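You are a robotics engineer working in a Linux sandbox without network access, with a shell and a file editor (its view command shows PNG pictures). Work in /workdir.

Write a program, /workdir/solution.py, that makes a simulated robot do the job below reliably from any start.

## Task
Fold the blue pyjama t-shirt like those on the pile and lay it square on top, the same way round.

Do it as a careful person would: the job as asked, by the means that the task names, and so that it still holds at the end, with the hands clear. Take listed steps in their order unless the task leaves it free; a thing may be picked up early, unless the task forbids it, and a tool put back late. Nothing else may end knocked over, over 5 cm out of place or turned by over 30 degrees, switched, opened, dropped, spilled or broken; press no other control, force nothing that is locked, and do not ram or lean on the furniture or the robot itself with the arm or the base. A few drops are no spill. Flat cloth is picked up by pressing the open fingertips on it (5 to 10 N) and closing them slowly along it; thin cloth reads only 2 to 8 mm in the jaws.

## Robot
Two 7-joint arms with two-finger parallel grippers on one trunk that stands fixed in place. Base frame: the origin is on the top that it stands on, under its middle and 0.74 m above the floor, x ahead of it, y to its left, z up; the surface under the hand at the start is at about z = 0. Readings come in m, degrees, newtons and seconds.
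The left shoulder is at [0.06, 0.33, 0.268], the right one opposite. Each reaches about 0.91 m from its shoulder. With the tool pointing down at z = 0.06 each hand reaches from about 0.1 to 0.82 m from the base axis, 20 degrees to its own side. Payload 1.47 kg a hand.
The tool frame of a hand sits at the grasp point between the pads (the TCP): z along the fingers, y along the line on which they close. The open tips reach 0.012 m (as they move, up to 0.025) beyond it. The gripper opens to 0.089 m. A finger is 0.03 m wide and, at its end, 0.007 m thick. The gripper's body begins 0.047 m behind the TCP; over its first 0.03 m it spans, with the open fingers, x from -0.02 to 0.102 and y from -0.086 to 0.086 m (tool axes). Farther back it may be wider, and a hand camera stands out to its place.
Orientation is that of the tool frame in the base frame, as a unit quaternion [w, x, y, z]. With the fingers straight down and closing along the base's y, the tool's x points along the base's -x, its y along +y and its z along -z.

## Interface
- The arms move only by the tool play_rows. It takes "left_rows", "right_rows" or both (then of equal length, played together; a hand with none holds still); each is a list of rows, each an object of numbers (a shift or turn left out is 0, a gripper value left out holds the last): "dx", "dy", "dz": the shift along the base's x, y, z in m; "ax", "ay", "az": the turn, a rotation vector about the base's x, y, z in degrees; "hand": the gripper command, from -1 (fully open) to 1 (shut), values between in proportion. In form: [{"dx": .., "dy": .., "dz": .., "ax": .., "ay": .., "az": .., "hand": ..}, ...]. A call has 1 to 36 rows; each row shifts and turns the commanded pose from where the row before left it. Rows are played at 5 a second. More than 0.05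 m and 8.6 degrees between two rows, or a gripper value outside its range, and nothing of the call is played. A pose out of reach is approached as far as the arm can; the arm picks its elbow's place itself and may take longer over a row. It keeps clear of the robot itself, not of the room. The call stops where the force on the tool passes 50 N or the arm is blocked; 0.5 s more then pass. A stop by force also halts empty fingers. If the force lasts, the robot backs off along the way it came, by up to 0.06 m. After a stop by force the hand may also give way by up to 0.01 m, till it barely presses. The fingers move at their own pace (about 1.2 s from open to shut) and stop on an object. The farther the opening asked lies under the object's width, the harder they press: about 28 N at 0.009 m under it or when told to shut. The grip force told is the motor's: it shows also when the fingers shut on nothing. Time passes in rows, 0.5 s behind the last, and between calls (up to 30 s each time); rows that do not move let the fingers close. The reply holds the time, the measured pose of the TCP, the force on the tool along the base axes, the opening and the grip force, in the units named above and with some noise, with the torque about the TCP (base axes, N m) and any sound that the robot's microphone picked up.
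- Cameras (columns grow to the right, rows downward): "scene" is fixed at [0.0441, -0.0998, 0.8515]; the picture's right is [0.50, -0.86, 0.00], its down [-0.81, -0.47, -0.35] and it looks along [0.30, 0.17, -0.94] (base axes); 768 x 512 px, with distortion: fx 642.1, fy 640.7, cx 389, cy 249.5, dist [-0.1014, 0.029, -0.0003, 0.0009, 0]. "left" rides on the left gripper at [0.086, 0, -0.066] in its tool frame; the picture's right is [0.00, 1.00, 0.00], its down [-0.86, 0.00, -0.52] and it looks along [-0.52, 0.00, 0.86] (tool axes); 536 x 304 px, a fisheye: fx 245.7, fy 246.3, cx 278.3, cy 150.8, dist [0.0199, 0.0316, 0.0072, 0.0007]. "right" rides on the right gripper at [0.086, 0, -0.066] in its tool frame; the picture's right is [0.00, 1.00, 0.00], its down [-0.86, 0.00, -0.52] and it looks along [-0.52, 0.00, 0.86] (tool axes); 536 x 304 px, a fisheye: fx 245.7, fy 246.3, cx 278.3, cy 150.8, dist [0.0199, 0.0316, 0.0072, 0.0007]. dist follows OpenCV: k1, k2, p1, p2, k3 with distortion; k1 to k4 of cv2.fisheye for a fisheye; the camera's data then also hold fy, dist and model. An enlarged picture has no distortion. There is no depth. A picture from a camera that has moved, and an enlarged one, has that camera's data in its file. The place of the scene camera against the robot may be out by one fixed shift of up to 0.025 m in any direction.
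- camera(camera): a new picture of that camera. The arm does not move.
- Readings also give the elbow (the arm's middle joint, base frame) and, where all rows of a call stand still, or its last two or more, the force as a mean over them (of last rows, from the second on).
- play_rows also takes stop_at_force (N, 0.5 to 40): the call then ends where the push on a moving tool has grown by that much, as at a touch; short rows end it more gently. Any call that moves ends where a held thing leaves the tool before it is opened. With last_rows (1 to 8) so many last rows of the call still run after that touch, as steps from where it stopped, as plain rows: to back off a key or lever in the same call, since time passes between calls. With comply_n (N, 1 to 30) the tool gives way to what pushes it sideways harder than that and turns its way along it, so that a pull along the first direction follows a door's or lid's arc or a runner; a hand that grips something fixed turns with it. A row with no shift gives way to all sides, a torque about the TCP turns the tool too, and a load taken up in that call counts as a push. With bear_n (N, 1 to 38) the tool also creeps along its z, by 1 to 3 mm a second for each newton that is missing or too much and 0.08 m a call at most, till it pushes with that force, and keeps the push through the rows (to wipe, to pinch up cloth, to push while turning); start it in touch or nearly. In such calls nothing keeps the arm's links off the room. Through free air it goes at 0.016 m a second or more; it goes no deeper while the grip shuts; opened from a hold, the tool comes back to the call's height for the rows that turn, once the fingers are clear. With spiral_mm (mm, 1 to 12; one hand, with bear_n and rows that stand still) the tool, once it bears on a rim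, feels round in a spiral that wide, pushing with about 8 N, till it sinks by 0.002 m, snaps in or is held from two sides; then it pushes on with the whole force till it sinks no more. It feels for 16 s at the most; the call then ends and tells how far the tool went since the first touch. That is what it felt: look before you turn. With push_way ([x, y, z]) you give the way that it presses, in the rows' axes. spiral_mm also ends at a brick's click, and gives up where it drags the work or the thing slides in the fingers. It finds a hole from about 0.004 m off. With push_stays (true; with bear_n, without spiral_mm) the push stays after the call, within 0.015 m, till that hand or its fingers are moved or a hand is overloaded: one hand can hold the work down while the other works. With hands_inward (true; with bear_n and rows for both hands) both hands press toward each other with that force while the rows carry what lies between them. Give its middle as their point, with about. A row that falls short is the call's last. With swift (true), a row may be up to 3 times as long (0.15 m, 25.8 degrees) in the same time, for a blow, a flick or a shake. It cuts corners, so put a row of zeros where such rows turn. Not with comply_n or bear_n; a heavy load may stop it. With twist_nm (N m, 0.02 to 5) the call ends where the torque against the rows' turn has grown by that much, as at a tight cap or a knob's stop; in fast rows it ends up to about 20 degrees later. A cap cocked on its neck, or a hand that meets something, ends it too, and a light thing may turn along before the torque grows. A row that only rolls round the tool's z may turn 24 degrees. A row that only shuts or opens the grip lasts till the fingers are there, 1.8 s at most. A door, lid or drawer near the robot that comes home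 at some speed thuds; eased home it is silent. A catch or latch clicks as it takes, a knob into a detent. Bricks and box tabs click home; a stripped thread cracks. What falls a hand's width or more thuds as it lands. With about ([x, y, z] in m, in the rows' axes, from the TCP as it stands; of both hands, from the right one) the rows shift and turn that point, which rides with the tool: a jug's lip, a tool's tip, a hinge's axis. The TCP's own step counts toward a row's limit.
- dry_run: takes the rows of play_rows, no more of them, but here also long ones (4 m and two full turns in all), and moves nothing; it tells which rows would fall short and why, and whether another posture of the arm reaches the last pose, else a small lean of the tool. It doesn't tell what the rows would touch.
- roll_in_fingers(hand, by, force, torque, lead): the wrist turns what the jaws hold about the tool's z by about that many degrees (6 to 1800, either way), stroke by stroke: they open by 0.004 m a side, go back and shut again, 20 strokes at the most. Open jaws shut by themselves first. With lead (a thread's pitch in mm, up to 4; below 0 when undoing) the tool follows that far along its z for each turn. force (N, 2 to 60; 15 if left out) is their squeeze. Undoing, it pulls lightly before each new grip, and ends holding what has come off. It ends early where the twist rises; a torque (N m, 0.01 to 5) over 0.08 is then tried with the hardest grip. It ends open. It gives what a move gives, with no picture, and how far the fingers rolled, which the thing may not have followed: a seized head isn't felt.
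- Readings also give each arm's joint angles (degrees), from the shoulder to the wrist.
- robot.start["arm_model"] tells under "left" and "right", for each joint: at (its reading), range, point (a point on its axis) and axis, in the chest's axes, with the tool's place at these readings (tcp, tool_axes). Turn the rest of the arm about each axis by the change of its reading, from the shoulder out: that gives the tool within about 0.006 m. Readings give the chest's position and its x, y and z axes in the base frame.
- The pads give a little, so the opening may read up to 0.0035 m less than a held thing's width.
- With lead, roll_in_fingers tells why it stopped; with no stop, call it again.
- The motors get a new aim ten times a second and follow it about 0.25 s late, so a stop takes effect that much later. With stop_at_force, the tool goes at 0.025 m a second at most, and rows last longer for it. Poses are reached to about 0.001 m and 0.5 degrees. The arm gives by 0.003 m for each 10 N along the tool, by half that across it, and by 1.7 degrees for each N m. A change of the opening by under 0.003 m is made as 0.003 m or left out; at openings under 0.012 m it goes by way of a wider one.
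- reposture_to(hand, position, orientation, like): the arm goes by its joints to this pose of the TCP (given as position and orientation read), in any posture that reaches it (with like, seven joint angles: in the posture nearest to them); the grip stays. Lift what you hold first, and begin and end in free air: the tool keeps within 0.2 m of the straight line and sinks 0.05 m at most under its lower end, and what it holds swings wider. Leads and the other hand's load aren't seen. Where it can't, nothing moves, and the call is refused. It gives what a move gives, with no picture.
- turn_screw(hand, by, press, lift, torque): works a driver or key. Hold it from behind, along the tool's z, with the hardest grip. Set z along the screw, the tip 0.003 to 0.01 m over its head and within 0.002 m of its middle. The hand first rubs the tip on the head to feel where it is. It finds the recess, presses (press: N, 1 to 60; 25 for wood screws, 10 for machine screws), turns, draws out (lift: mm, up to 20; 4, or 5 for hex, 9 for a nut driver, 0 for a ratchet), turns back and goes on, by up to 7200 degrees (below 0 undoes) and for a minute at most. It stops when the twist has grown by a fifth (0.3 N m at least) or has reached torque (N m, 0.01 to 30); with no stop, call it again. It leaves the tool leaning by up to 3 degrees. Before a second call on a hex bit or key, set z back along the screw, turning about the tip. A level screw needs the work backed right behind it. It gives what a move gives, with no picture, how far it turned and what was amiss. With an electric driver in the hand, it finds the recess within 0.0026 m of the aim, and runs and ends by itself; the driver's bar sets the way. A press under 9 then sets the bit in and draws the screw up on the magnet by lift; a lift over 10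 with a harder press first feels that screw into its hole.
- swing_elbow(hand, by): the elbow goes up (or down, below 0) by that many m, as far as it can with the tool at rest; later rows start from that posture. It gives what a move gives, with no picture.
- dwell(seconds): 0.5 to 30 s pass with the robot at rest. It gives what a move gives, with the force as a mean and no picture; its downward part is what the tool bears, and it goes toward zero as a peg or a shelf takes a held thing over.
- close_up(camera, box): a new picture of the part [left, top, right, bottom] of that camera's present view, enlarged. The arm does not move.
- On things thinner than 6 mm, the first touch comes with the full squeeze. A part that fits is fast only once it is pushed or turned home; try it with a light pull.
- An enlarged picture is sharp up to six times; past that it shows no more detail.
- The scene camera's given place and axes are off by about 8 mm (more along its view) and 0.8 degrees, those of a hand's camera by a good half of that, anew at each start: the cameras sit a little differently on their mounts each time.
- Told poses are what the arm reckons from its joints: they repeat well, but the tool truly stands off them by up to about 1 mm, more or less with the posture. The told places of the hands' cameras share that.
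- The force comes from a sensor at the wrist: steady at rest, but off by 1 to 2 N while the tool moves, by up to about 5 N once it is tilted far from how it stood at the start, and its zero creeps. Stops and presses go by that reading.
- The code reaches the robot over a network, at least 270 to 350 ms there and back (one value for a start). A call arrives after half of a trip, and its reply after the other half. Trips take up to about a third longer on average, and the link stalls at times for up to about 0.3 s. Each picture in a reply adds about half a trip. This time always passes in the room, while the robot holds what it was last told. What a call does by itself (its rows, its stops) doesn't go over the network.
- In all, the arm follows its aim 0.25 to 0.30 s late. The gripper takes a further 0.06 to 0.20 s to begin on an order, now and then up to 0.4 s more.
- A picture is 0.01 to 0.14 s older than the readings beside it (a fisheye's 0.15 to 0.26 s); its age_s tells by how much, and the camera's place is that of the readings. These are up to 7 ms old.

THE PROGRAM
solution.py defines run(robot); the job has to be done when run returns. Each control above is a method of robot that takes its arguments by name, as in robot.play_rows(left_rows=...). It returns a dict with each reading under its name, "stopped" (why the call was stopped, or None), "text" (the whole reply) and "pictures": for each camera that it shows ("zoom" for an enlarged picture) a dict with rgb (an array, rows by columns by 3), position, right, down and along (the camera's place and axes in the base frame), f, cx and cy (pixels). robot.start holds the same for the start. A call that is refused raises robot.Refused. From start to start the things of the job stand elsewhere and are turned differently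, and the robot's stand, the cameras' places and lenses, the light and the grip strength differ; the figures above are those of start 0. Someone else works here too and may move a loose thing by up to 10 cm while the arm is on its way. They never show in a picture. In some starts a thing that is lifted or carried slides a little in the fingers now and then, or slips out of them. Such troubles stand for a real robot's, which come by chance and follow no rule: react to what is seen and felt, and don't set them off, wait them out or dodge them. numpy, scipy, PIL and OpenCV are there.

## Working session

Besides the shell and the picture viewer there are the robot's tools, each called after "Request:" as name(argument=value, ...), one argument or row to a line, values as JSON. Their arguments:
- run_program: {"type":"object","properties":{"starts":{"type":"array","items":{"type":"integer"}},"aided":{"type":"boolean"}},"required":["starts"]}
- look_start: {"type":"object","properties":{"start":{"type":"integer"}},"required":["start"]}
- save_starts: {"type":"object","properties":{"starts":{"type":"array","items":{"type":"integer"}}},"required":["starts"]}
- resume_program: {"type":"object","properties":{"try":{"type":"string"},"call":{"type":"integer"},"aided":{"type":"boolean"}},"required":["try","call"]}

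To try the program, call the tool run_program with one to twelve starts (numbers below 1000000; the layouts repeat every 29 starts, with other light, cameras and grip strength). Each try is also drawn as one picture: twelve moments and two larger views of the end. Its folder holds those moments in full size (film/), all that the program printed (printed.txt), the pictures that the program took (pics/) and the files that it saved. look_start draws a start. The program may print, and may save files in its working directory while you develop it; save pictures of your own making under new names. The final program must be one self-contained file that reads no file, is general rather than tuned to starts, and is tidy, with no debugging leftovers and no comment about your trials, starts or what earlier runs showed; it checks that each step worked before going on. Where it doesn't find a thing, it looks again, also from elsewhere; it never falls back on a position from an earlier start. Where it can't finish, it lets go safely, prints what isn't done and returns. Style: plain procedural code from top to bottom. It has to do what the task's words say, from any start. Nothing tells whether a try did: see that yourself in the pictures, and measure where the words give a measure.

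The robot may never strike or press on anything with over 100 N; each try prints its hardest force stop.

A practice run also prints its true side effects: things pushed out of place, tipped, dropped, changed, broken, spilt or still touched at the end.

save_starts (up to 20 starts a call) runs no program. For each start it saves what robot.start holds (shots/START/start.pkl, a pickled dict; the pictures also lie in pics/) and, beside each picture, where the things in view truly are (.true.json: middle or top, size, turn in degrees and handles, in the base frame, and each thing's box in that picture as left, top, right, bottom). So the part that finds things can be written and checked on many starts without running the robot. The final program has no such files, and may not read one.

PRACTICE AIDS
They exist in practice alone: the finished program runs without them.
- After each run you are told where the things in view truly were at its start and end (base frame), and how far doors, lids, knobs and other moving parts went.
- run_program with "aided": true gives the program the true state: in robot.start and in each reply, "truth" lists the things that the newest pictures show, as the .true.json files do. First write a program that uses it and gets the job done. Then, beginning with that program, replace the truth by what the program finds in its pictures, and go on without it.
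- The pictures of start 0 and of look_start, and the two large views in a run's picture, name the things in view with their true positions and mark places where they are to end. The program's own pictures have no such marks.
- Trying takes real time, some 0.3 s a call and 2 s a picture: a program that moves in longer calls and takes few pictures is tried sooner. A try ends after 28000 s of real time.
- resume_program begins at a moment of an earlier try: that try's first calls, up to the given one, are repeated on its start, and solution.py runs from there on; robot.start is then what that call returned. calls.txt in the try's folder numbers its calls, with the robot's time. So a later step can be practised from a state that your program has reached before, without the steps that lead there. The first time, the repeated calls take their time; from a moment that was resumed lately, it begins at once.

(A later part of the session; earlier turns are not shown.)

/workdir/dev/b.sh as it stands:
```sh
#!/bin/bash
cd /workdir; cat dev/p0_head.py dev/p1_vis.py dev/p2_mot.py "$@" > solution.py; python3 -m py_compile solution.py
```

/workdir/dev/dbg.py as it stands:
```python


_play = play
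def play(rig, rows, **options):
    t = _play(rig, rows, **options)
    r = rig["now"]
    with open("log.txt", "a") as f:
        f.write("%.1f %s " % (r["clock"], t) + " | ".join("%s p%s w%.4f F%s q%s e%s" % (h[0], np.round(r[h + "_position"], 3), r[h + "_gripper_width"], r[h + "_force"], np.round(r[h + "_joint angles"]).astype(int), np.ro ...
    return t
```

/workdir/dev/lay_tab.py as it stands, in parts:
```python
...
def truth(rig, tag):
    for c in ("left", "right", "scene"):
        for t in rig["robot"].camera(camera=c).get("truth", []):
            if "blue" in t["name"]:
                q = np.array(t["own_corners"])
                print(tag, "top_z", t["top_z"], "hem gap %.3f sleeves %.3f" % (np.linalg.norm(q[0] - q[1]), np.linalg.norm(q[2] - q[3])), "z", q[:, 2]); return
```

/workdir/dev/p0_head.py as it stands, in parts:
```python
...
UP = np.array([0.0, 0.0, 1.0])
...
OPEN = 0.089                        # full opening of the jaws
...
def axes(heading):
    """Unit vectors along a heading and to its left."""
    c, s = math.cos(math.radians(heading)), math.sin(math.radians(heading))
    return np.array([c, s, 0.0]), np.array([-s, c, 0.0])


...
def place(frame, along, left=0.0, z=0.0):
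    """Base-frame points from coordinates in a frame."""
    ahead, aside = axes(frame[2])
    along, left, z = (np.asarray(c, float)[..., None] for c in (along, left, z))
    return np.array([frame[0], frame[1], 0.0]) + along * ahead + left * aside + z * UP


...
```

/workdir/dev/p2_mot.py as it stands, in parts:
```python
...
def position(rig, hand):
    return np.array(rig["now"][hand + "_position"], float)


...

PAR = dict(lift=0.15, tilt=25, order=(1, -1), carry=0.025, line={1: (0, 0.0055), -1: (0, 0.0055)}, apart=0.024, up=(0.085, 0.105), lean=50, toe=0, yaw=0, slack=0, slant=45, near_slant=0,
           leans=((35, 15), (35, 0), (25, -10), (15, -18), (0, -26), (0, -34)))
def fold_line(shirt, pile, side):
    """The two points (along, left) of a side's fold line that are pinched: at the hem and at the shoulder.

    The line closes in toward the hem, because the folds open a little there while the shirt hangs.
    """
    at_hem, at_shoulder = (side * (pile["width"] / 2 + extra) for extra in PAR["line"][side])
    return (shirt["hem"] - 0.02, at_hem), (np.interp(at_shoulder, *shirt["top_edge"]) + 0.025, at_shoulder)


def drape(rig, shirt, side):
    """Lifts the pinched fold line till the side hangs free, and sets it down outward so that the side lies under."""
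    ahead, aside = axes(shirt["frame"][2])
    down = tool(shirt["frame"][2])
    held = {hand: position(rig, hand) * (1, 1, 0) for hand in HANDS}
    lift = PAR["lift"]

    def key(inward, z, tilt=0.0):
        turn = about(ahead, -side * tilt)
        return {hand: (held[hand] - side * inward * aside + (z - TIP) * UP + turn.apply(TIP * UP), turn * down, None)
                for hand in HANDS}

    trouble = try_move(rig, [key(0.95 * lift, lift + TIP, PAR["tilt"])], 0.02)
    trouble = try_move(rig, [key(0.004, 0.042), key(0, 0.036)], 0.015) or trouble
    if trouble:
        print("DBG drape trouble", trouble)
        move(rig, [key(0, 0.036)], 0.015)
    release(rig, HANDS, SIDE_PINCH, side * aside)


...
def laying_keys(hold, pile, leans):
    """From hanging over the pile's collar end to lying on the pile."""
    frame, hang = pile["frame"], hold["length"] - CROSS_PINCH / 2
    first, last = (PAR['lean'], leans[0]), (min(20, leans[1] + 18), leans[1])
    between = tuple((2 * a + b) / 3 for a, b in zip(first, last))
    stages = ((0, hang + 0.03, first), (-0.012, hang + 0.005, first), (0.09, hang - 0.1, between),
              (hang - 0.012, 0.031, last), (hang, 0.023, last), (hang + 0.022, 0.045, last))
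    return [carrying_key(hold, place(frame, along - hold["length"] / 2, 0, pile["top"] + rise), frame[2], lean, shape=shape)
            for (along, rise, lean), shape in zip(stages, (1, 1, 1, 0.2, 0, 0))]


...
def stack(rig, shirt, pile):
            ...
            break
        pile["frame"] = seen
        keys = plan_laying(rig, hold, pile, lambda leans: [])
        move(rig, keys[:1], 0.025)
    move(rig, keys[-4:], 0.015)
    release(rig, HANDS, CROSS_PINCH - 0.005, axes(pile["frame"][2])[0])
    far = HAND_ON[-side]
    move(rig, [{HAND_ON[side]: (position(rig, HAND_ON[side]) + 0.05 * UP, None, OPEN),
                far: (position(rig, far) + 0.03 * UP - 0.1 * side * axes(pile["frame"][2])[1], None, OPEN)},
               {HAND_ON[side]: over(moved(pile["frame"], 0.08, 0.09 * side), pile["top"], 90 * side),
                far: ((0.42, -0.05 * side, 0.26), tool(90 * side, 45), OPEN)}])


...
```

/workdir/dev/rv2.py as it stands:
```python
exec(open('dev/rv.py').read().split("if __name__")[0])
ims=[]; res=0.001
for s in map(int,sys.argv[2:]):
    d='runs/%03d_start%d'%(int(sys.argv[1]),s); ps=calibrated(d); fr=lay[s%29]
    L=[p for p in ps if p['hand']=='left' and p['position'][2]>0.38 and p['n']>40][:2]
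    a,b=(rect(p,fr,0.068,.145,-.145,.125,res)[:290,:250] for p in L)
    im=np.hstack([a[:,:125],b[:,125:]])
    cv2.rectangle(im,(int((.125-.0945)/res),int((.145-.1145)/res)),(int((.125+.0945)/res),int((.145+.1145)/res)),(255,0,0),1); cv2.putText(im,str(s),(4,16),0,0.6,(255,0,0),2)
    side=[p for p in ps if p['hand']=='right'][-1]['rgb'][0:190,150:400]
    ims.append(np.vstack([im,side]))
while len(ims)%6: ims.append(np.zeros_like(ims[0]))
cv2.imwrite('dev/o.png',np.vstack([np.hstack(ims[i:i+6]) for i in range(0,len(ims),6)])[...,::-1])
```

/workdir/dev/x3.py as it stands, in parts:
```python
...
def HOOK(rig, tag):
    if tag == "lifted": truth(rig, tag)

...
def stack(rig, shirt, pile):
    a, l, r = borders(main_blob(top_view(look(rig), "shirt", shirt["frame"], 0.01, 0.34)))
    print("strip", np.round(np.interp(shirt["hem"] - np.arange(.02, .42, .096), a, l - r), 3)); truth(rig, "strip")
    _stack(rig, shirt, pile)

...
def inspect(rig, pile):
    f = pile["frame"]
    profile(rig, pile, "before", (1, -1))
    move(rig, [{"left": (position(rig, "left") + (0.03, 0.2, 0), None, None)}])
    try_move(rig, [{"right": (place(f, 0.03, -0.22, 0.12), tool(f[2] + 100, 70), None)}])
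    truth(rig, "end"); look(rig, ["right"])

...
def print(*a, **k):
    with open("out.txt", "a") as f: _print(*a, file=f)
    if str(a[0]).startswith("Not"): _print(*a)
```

View /workdir/dev/o.png

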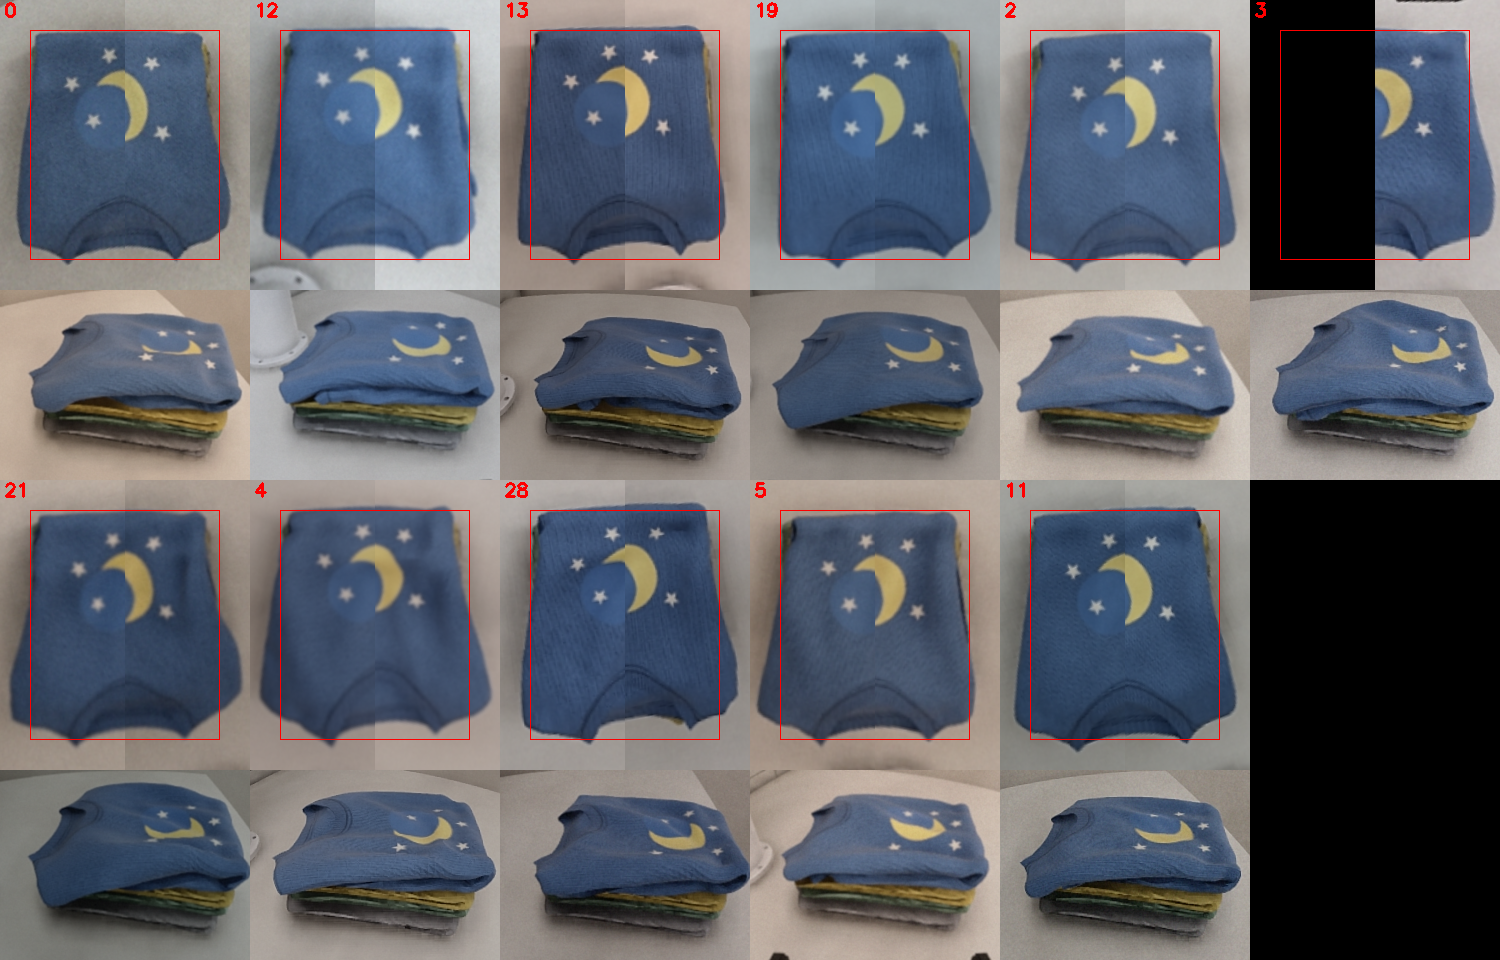

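```bash
cd /workdir
python3 - <<'E'
s=open('dev/p2_mot.py').read()
s=s.replace("lean=50,","lean=50, shapes=(1, 1, 1, 0.2, 0, 0), inward=0.95, short=0,")
s=s.replace("zip(stages, (1, 1, 1, 0.2, 0, 0))",'zip(stages, PAR["shapes"])')
s=s.replace("key(0.95 * lift,","key(PAR['inward'] * lift,").replace("[key(0.004, 0.042), key(0, 0.036)]","[key(0.004 + PAR['short'], 0.042), key(PAR['short'], 0.036)]")
s=s.replace('''far: (position(rig, far) + 0.03 * UP - 0.1 * side * axes(pile["frame"][2])[1], None, OPEN)},''','''far: (position(rig, far) + (-0.03, -0.1 * side, 0.03), None, OPEN)},''')
open('dev/p2_mot.py','w').write(s)
s=open('dev/x3.py').read()
a=s.index('PAR["line"]'); b=s.index("_survey")
s=s[:a]+'''def truth(rig, tag, f=None):
    for c in ("left", "right", "scene"):
        for t in rig["robot"].camera(camera=c).get("truth", []):
            if "blue" in t["name"]:
                q = np.array(t["own_corners"]); f = f or rig["f"]
                print(tag, "top", t["top_z"], "lat", np.round(1e3 * (q - place(f, 0)) @ axes(f[2])[1]).astype(int)); return

PAR.update(line={1: (.0055, .0055), -1: (.0055, .0055)}, toe=20, shapes=(1, 1, 1, 1, 1, 1))
INV = {1: (.01, .001), -1: (.01, .001)}
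VAR = {0: dict(shapes=(1, 1, 1, 0.2, 0, 0)), 1: {}, 2: dict(toe=32, shapes=(1, 1, 1, .8, .6, .6)), 3: dict(line=INV, lift=.155),
       4: dict(line=INV, lift=.155, toe=32, shapes=(1, 1, 1, .8, .6, .6)), 5: dict(inward=1.1, short=.006)}
'''+s[b:]
s=s.replace('''    if tag == "lifted": truth(rig, tag)''','''    if tag == "over": truth(rig, tag, rig["pf"])''')
s=s.replace('''truth(rig, "strip")''','''rig["pf"] = pile["frame"]; truth(rig, "strip", shirt["frame"])''').replace('''truth(rig, "end")''','''truth(rig, "end", f)''')
open('dev/x4.py','w').write(s)
E
dev/b.sh dev/dbg.py dev/lay_tab.py dev/x4.py
cat > dev/sum.sh <<'E'
#!/bin/bash
r=$1; shift
for s in "$@"; do d=runs/$(printf %03d $r)_start$s; echo "== $s $(grep '^V' $d/out.txt | cut -c1-3) $(grep 'leans\|^strip top\|^over\|^end' $d/out.txt | tr '\n' ' ' | tr -s ' ')"; grep "^before\|^after\|^Not" $d/out.txt | tr -s ' '| cut -c1-200; python3 - <<P
import re
e=[float(x) for x in re.findall(r' e\[ ?(-?[\d.]+)',open('$d/log.txt').read())]
if min(e)<-0.06: print('   min elbow',min(e))
P
done
E
chmod +x dev/sum.sh
```

```text
(no output)
```

Request:
run_program(
  starts=[0,12,13,19,2,26,3,21,4,28,5,11],
  aided=true,
)

```text
start 0: the program ran to its end; ended at 124 s after 69 calls; force stops 0; side effects: none; picture: runs/013_start0/film.png
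truly, at the start (base frame, m): blue pyjama t-shirt middle [0.284, -0.05, 0.002], its own corners (two of the hem, then the upper outer ends) [[0.526, -0.2, 0.002], [0.503, 0.132, 0.002], [0.152, 0.193, 0.003], [0.187, -0.31, 0.003]], the middle of its top edge [0.081, -0.065, 0.002], 100% lying open; folded yellow t-shirt middle [0.368, 0.332, 0.052], turned 65.0 degrees; folded green t-shirt middle [0.369, 0.337, 0.031], turned 66.0 degrees; folded grey t-shirt middle [0.362, 0.332, 0.01], turned 64.0 degrees
truly, at the end (base frame, m): blue pyjama t-shirt middle [0.377, 0.326, 0.077], its own corners (two of the hem, then the upper outer ends) [[0.275, 0.331, 0.071], [0.313, 0.373, 0.072], [0.335, 0.318, 0.071], [0.341, 0.374, 0.086]], the middle of its top edge [0.272, 0.37, 0.064], 29% lying open; folded yellow t-shirt middle [0.368, 0.332, 0.052], turned 65.0 degrees; folded green t-shirt middle [0.369, 0.337, 0.031], turned 66.0 degrees; folded grey t-shirt middle [0.362, 0.332, 0.01], turned 64.0 degrees

start 12: the program ran to its end; ended at 129 s after 71 calls; force stops 0; side effects: none; picture: runs/013_start12/film.png
truly, at the start (base frame, m): blue pyjama t-shirt middle [0.284, -0.05, 0.002], its own corners (two of the hem, then the upper outer ends) [[0.526, -0.2, 0.002], [0.503, 0.132, 0.002], [0.152, 0.193, 0.003], [0.187, -0.31, 0.003]], the middle of its top edge [0.081, -0.065, 0.002], 100% lying open; folded yellow t-shirt middle [0.302, 0.351, 0.052], turned 120.0 degrees; folded green t-shirt middle [0.296, 0.359, 0.031], turned 121.0 degrees; folded grey t-shirt middle [0.294, 0.351, 0.01], turned 118.0 degrees
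truly, at the end (base frame, m): blue pyjama t-shirt middle [0.309, 0.359, 0.077], its own corners (two of the hem, then the upper outer ends) [[0.25, 0.302, 0.073], [0.243, 0.336, 0.074], [0.266, 0.337, 0.071], [0.243, 0.363, 0.09]], the middle of its top edge [0.21, 0.298, 0.064], 29% lying open; folded yellow t-shirt middle [0.302, 0.351, 0.052], turned 120.0 degrees; folded green t-shirt middle [0.296, 0.359, 0.031], turned 121.0 degrees; folded grey t-shirt middle [0.294, 0.351, 0.01], turned 118.0 degrees

start 13: the program ran to its end; ended at 126 s after 69 calls; force stops 0; side effects: none; picture: runs/013_start13/film.png
truly, at the start (base frame, m): blue pyjama t-shirt middle [0.284, -0.05, 0.002], its own corners (two of the hem, then the upper outer ends) [[0.526, -0.2, 0.002], [0.503, 0.132, 0.002], [0.152, 0.193, 0.003], [0.187, -0.31, 0.003]], the middle of its top edge [0.081, -0.065, 0.002], 100% lying open; folded yellow t-shirt middle [0.304, 0.353, 0.052], turned 86.0 degrees; folded green t-shirt middle [0.301, 0.362, 0.031], turned 87.0 degrees; folded grey t-shirt middle [0.296, 0.359, 0.01], turned 85.0 degrees
truly, at the end (base frame, m): blue pyjama t-shirt middle [0.318, 0.356, 0.078], its own corners (two of the hem, then the upper outer ends) [[0.224, 0.326, 0.075], [0.245, 0.373, 0.079], [0.277, 0.346, 0.077], [0.275, 0.398, 0.093]], the middle of its top edge [0.205, 0.356, 0.064], 28% lying open; folded yellow t-shirt middle [0.304, 0.353, 0.052], turned 86.0 degrees; folded green t-shirt middle [0.301, 0.362, 0.031], turned 87.0 degrees; folded grey t-shirt middle [0.296, 0.359, 0.01], turned 85.0 degrees

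start 19: the program ran to its end; ended at 131 s after 69 calls; force stops 0; side effects: none; picture: runs/013_start19/film.png
truly, at the start (base frame, m): blue pyjama t-shirt middle [0.284, -0.05, 0.002], its own corners (two of the hem, then the upper outer ends) [[0.526, -0.2, 0.002], [0.503, 0.132, 0.002], [0.152, 0.193, 0.003], [0.187, -0.31, 0.003]], the middle of its top edge [0.081, -0.065, 0.002], 100% lying open; folded yellow t-shirt middle [0.33, 0.331, 0.052], turned 83.0 degrees; folded green t-shirt middle [0.327, 0.343, 0.031], turned 84.0 degrees; folded grey t-shirt middle [0.322, 0.339, 0.01], turned 81.0 degrees
truly, at the end (base frame, m): blue pyjama t-shirt middle [0.342, 0.33, 0.077], its own corners (two of the hem, then the upper outer ends) [[0.25, 0.313, 0.076], [0.263, 0.354, 0.077], [0.299, 0.329, 0.071], [0.296, 0.373, 0.088]], the middle of its top edge [0.227, 0.339, 0.064], 29% lying open; folded yellow t-shirt middle [0.33, 0.331, 0.052], turned 83.0 degrees; folded green t-shirt middle [0.327, 0.343, 0.031], turned 84.0 degrees; folded grey t-shirt middle [0.322, 0.339, 0.01], turned 81.0 degrees

start 2: the program ran to its end; ended at 126 s after 69 calls; force stops 0; side effects: none; picture: runs/013_start2/film.png
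truly, at the start (base frame, m): blue pyjama t-shirt middle [0.284, -0.05, 0.002], its own corners (two of the hem, then the upper outer ends) [[0.526, -0.2, 0.002], [0.503, 0.132, 0.002], [0.152, 0.193, 0.003], [0.187, -0.31, 0.003]], the middle of its top edge [0.081, -0.065, 0.002], 100% lying open; folded yellow t-shirt middle [0.366, 0.33, 0.052], turned 74.0 degrees; folded green t-shirt middle [0.365, 0.342, 0.031], turned 75.0 degrees; folded grey t-shirt middle [0.358, 0.336, 0.01], turned 73.0 degrees
truly, at the end (base frame, m): blue pyjama t-shirt middle [0.376, 0.333, 0.079], its own corners (two of the hem, then the upper outer ends) [[0.297, 0.326, 0.071], [0.306, 0.366, 0.071], [0.347, 0.345, 0.073], [0.351, 0.383, 0.089]], the middle of its top edge [0.262, 0.365, 0.064], 28% lying open; folded yellow t-shirt middle [0.366, 0.33, 0.052], turned 74.0 degrees; folded green t-shirt middle [0.365, 0.342, 0.031], turned 75.0 degrees; folded grey t-shirt middle [0.358, 0.336, 0.01], turned 73.0 degrees

start 26: the program ran to its end; ended at 134 s after 69 calls; force stops 0; side effects: none; picture: runs/013_start26/film.png
truly, at the start (base frame, m): blue pyjama t-shirt middle [0.284, -0.05, 0.002], its own corners (two of the hem, then the upper outer ends) [[0.526, -0.2, 0.002], [0.503, 0.132, 0.002], [0.152, 0.193, 0.003], [0.187, -0.31, 0.003]], the middle of its top edge [0.081, -0.065, 0.002], 100% lying open; folded yellow t-shirt middle [0.345, 0.353, 0.052], turned 92.0 degrees; folded green t-shirt middle [0.339, 0.357, 0.031], turned 93.0 degrees; folded grey t-shirt middle [0.335, 0.353, 0.01], turned 91.0 degrees
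truly, at the end (base frame, m): blue pyjama t-shirt middle [0.36, 0.354, 0.08], its own corners (two of the hem, then the upper outer ends) [[0.271, 0.321, 0.071], [0.282, 0.367, 0.071], [0.323, 0.345, 0.077], [0.31, 0.383, 0.092]], the middle of its top edge [0.253, 0.351, 0.064], 27% lying open; folded yellow t-shirt middle [0.346, 0.353, 0.052], turned 92.0 degrees; folded green t-shirt middle [0.339, 0.357, 0.031], turned 93.0 degrees; folded grey t-shirt middle [0.335, 0.353, 0.01], turned 91.0 degrees

start 3: the program ran to its end; ended at 128 s after 69 calls; force stops 0; side effects: none; picture: runs/013_start3/film.png
truly, at the start (base frame, m): blue pyjama t-shirt middle [0.284, -0.05, 0.002], its own corners (two of the hem, then the upper outer ends) [[0.526, -0.2, 0.002], [0.503, 0.132, 0.002], [0.152, 0.193, 0.003], [0.187, -0.31, 0.003]], the middle of its top edge [0.081, -0.065, 0.002], 100% lying open; folded yellow t-shirt middle [0.335, 0.382, 0.052], turned 80.0 degrees; folded green t-shirt middle [0.333, 0.396, 0.031], turned 81.0 degrees; folded grey t-shirt middle [0.327, 0.39, 0.01], turned 78.0 degrees
truly, at the end (base frame, m): blue pyjama t-shirt middle [0.347, 0.379, 0.078], its own corners (two of the hem, then the upper outer ends) [[0.241, 0.356, 0.068], [0.273, 0.418, 0.071], [0.303, 0.383, 0.075], [0.301, 0.414, 0.091]], the middle of its top edge [0.237, 0.395, 0.064], 28% lying open; folded yellow t-shirt middle [0.335, 0.382, 0.052], turned 80.0 degrees; folded green t-shirt middle [0.333, 0.396, 0.031], turned 81.0 degrees; folded grey t-shirt middle [0.327, 0.39, 0.01], turned 78.0 degrees

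start 21: the program ran to its end; ended at 127 s after 69 calls; force stops 0; side effects: none; picture: runs/013_start21/film.png
truly, at the start (base frame, m): blue pyjama t-shirt middle [0.284, -0.05, 0.002], its own corners (two of the hem, then the upper outer ends) [[0.526, -0.2, 0.002], [0.503, 0.132, 0.002], [0.152, 0.193, 0.003], [0.187, -0.31, 0.003]], the middle of its top edge [0.081, -0.065, 0.002], 100% lying open; folded yellow t-shirt middle [0.333, 0.383, 0.052], turned 78.0 degrees; folded green t-shirt middle [0.332, 0.397, 0.031], turned 79.0 degrees; folded grey t-shirt middle [0.326, 0.391, 0.01], turned 76.0 degrees
truly, at the end (base frame, m): blue pyjama t-shirt middle [0.345, 0.384, 0.078], its own corners (two of the hem, then the upper outer ends) [[0.236, 0.365, 0.071], [0.261, 0.461, 0.07], [0.321, 0.436, 0.099], [0.314, 0.41, 0.091]], the middle of its top edge [0.237, 0.401, 0.064], 28% lying open; folded yellow t-shirt middle [0.334, 0.383, 0.052], turned 78.0 degrees; folded green t-shirt middle [0.332, 0.397, 0.031], turned 79.0 degrees; folded grey t-shirt middle [0.326, 0.391, 0.01], turned 76.0 degrees

start 4: the program ran to its end; ended at 130 s after 69 calls; force stops 0; side effects: none; picture: runs/013_start4/film.png
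truly, at the start (base frame, m): blue pyjama t-shirt middle [0.284, -0.05, 0.002], its own corners (two of the hem, then the upper outer ends) [[0.526, -0.2, 0.002], [0.503, 0.132, 0.002], [0.152, 0.193, 0.003], [0.187, -0.31, 0.003]], the middle of its top edge [0.081, -0.065, 0.002], 100% lying open; folded yellow t-shirt middle [0.329, 0.38, 0.052], turned 105.0 degrees; folded green t-shirt middle [0.322, 0.383, 0.031], turned 106.0 degrees; folded grey t-shirt middle [0.318, 0.374, 0.01], turned 104.0 degrees
truly, at the end (base frame, m): blue pyjama t-shirt middle [0.344, 0.388, 0.08], its own corners (two of the hem, then the upper outer ends) [[0.254, 0.347, 0.072], [0.261, 0.387, 0.082], [0.311, 0.388, 0.068], [0.297, 0.426, 0.1]], the middle of its top edge [0.237, 0.359, 0.064], 26% lying open; folded yellow t-shirt middle [0.329, 0.38, 0.052], turned 105.0 degrees; folded green t-shirt middle [0.322, 0.383, 0.031], turned 106.0 degrees; folded grey t-shirt middle [0.318, 0.374, 0.01], turned 104.0 degrees

start 28: the program ran to its end; ended at 123 s after 69 calls; force stops 0; side effects: none; picture: runs/013_start28/film.png
truly, at the start (base frame, m): blue pyjama t-shirt middle [0.284, -0.05, 0.002], its own corners (two of the hem, then the upper outer ends) [[0.526, -0.2, 0.002], [0.503, 0.132, 0.002], [0.152, 0.193, 0.003], [0.187, -0.31, 0.003]], the middle of its top edge [0.081, -0.065, 0.002], 100% lying open; folded yellow t-shirt middle [0.374, 0.278, 0.052], turned 81.0 degrees; folded green t-shirt middle [0.371, 0.291, 0.031], turned 82.0 degrees; folded grey t-shirt middle [0.365, 0.287, 0.01], turned 80.0 degrees
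truly, at the end (base frame, m): blue pyjama t-shirt middle [0.389, 0.278, 0.08], its own corners (two of the hem, then the upper outer ends) [[0.314, 0.278, 0.075], [0.333, 0.318, 0.076], [0.364, 0.341, 0.084], [0.351, 0.278, 0.071]], the middle of its top edge [0.278, 0.29, 0.064], 28% lying open; folded yellow t-shirt middle [0.374, 0.278, 0.052], turned 81.0 degrees; folded green t-shirt middle [0.371, 0.291, 0.031], turned 82.0 degrees; folded grey t-shirt middle [0.365, 0.287, 0.01], turned 80.0 degrees

start 5: the program ran to its end; ended at 130 s after 69 calls; force stops 0; side effects: none; picture: runs/013_start5/film.png
truly, at the start (base frame, m): blue pyjama t-shirt middle [0.284, -0.05, 0.002], its own corners (two of the hem, then the upper outer ends) [[0.526, -0.2, 0.002], [0.503, 0.132, 0.002], [0.152, 0.193, 0.003], [0.187, -0.31, 0.003]], the middle of its top edge [0.081, -0.065, 0.002], 100% lying open; folded yellow t-shirt middle [0.304, 0.38, 0.052], turned 100.0 degrees; folded green t-shirt middle [0.298, 0.381, 0.031], turned 101.0 degrees; folded grey t-shirt middle [0.293, 0.374, 0.01], turned 98.0 degrees
truly, at the end (base frame, m): blue pyjama t-shirt middle [0.314, 0.382, 0.078], its own corners (two of the hem, then the upper outer ends) [[0.231, 0.321, 0.077], [0.243, 0.377, 0.077], [0.265, 0.362, 0.07], [0.254, 0.397, 0.091]], the middle of its top edge [0.204, 0.353, 0.064], 28% lying open; folded yellow t-shirt middle [0.304, 0.38, 0.052], turned 100.0 degrees; folded green t-shirt middle [0.298, 0.381, 0.031], turned 101.0 degrees; folded grey t-shirt middle [0.293, 0.374, 0.01], turned 98.0 degrees

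start 11: the program ran to its end; ended at 128 s after 69 calls; force stops 0; side effects: none; picture: runs/013_start11/film.png
truly, at the start (base frame, m): blue pyjama t-shirt middle [0.284, -0.05, 0.002], its own corners (two of the hem, then the upper outer ends) [[0.526, -0.2, 0.002], [0.503, 0.132, 0.002], [0.152, 0.193, 0.003], [0.187, -0.31, 0.003]], the middle of its top edge [0.081, -0.065, 0.002], 100% lying open; folded yellow t-shirt middle [0.342, 0.347, 0.052], turned 68.0 degrees; folded green t-shirt middle [0.343, 0.354, 0.031], turned 69.0 degrees; folded grey t-shirt middle [0.336, 0.349, 0.01], turned 66.0 degrees
truly, at the end (base frame, m): blue pyjama t-shirt middle [0.354, 0.344, 0.08], its own corners (two of the hem, then the upper outer ends) [[0.262, 0.353, 0.075], [0.283, 0.391, 0.074], [0.322, 0.357, 0.069], [0.314, 0.393, 0.099]], the middle of its top edge [0.253, 0.383, 0.064], 27% lying open; folded yellow t-shirt middle [0.342, 0.347, 0.052], turned 68.0 degrees; folded green t-shirt middle [0.343, 0.354, 0.031], turned 69.0 degrees; folded grey t-shirt middle [0.336, 0.349, 0.01], turned 66.0 degrees
```

```bash
cd /workdir; dev/sum.sh 13 0 12 13 19 2 26 3 21 4 28 5 11; sed -i "s/L=\[p for p in ps if p\['hand'\]=='left' and p\['position'\]\[2\]>0.38 and p\['n'\]>40\]\[:2\]/L=[p for p in ps if p['hand']=='left' and p['position'][2]>0.395 and p['n']>58][:2]/" dev/rv2.py; python3 dev/rv2.py 13 0 12 13 19 2 26 3 21 4 28 5 11
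```

```text
== 0 V 0 strip top 0.024 lat [-36 52 -53 28] DBG leans (35, 15) over top 0.314 lat [-25 22 -8 29] end top 0.1 lat [-39 14 -27 26] 
before L [95 95 95 91 89 89] R [ 99 105 101 93 91 91] max 97 105 ends -116 112
== 12 V 0 strip top 0.023 lat [-36 51 -23 38] DBG leans (35, 0) over top 0.313 lat [-16 20 -5 39] end top 0.1 lat [-16 17 6 40] 
before L [99 99 99 97 91 91] R [ 99 101 99 91 89 89] max 101 103 ends -116 114
== 13 V 1 strip top 0.022 lat [-33 51 -52 39] DBG leans (35, 15) over top 0.32 lat [-25 20 -7 39] end top 0.101 lat [-32 15 -10 41] 
before L [ 97 99 101 97 93 91] R [95 97 93 89 87 87] max 101 97 ends -112 118
== 19 V 1 strip top 0.027 lat [-36 35 56 36] DBG leans (35, 15) over top 0.315 lat [-18 22 5 38] end top 0.098 lat [-27 15 -6 38] 
before L [95 95 95 93 91 91] R [ 99 101 99 91 87 85] max 95 101 ends -116 118
== 2 V 2 strip top 0.021 lat [-49 57 -56 31] DBG leans (35, 15) over top 0.313 lat [-17 15 10 38] end top 0.103 lat [-22 19 9 46] 
before L [99 99 97 93 93 89] R [85 89 87 85 89 89] max 101 89 ends -122 110
== 26 V 2 strip top 0.028 lat [-53 53 -54 34] DBG leans (35, 15) over top 0.321 lat [-21 26 7 32] end top 0.104 lat [-28 17 -7 32] 
before L [95 93 93 93 91 89] R [91 93 93 91 89 89] max 95 95 ends -110 116
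== 3 V 3 strip top 0.025 lat [-45 50 -19 42] DBG leans (35, 15) over top 0.315 lat [-33 40 14 28] end top 0.102 lat [-40 26 -4 26] 
before L [93 93 95 93 93 91] R [ 99 103 101 93 87 87] max 95 105 ends -114 118
== 21 V 3 strip top 0.027 lat [-49 51 50 28] DBG leans (35, 15) over top 0.314 lat [-30 40 47 29] end top 0.105 lat [-37 62 49 22] 
before L [ 95 101 101 95 93 89] R [93 97 95 93 89 89] max 103 97 ends -114 114
== 4 V 4 strip top 0.026 lat [-60 49 -55 48] DBG leans (35, 15) over top 0.321 lat [-11 17 9 53] end top 0.11 lat [-13 24 11 52] 
before L [85 83 83 87 91 91] R [85 89 87 85 85 87] max 93 89 ends -112 118
== 28 V 4 strip top 0.028 lat [-45 53 -8 -25] DBG leans (35, 15) over top 0.325 lat [-10 43 48 7] end top 0.105 lat [-8 34 61 -3] 
before L [95 99 99 97 95 95] R [91 93 95 93 89 91] max 101 95 ends -110 116
== 5 V 5 strip top 0.028 lat [-31 20 -47 33] DBG leans (35, 15) over top 0.318 lat [-36 10 -19 24] end top 0.102 lat [-46 7 -12 25] 
before L [93 95 93 89 89 87] R [ 99 101 97 91 87 85] max 95 103 ends -116 114
== 11 V 5 strip top 0.028 lat [-38 43 77 47] DBG leans (35, 15) over top 0.322 lat [-21 22 1 32] end top 0.106 lat [-25 18 0 31] 
before L [85 89 87 87 89 89] R [97 99 99 93 87 81] max 91 101 ends -112 116
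```

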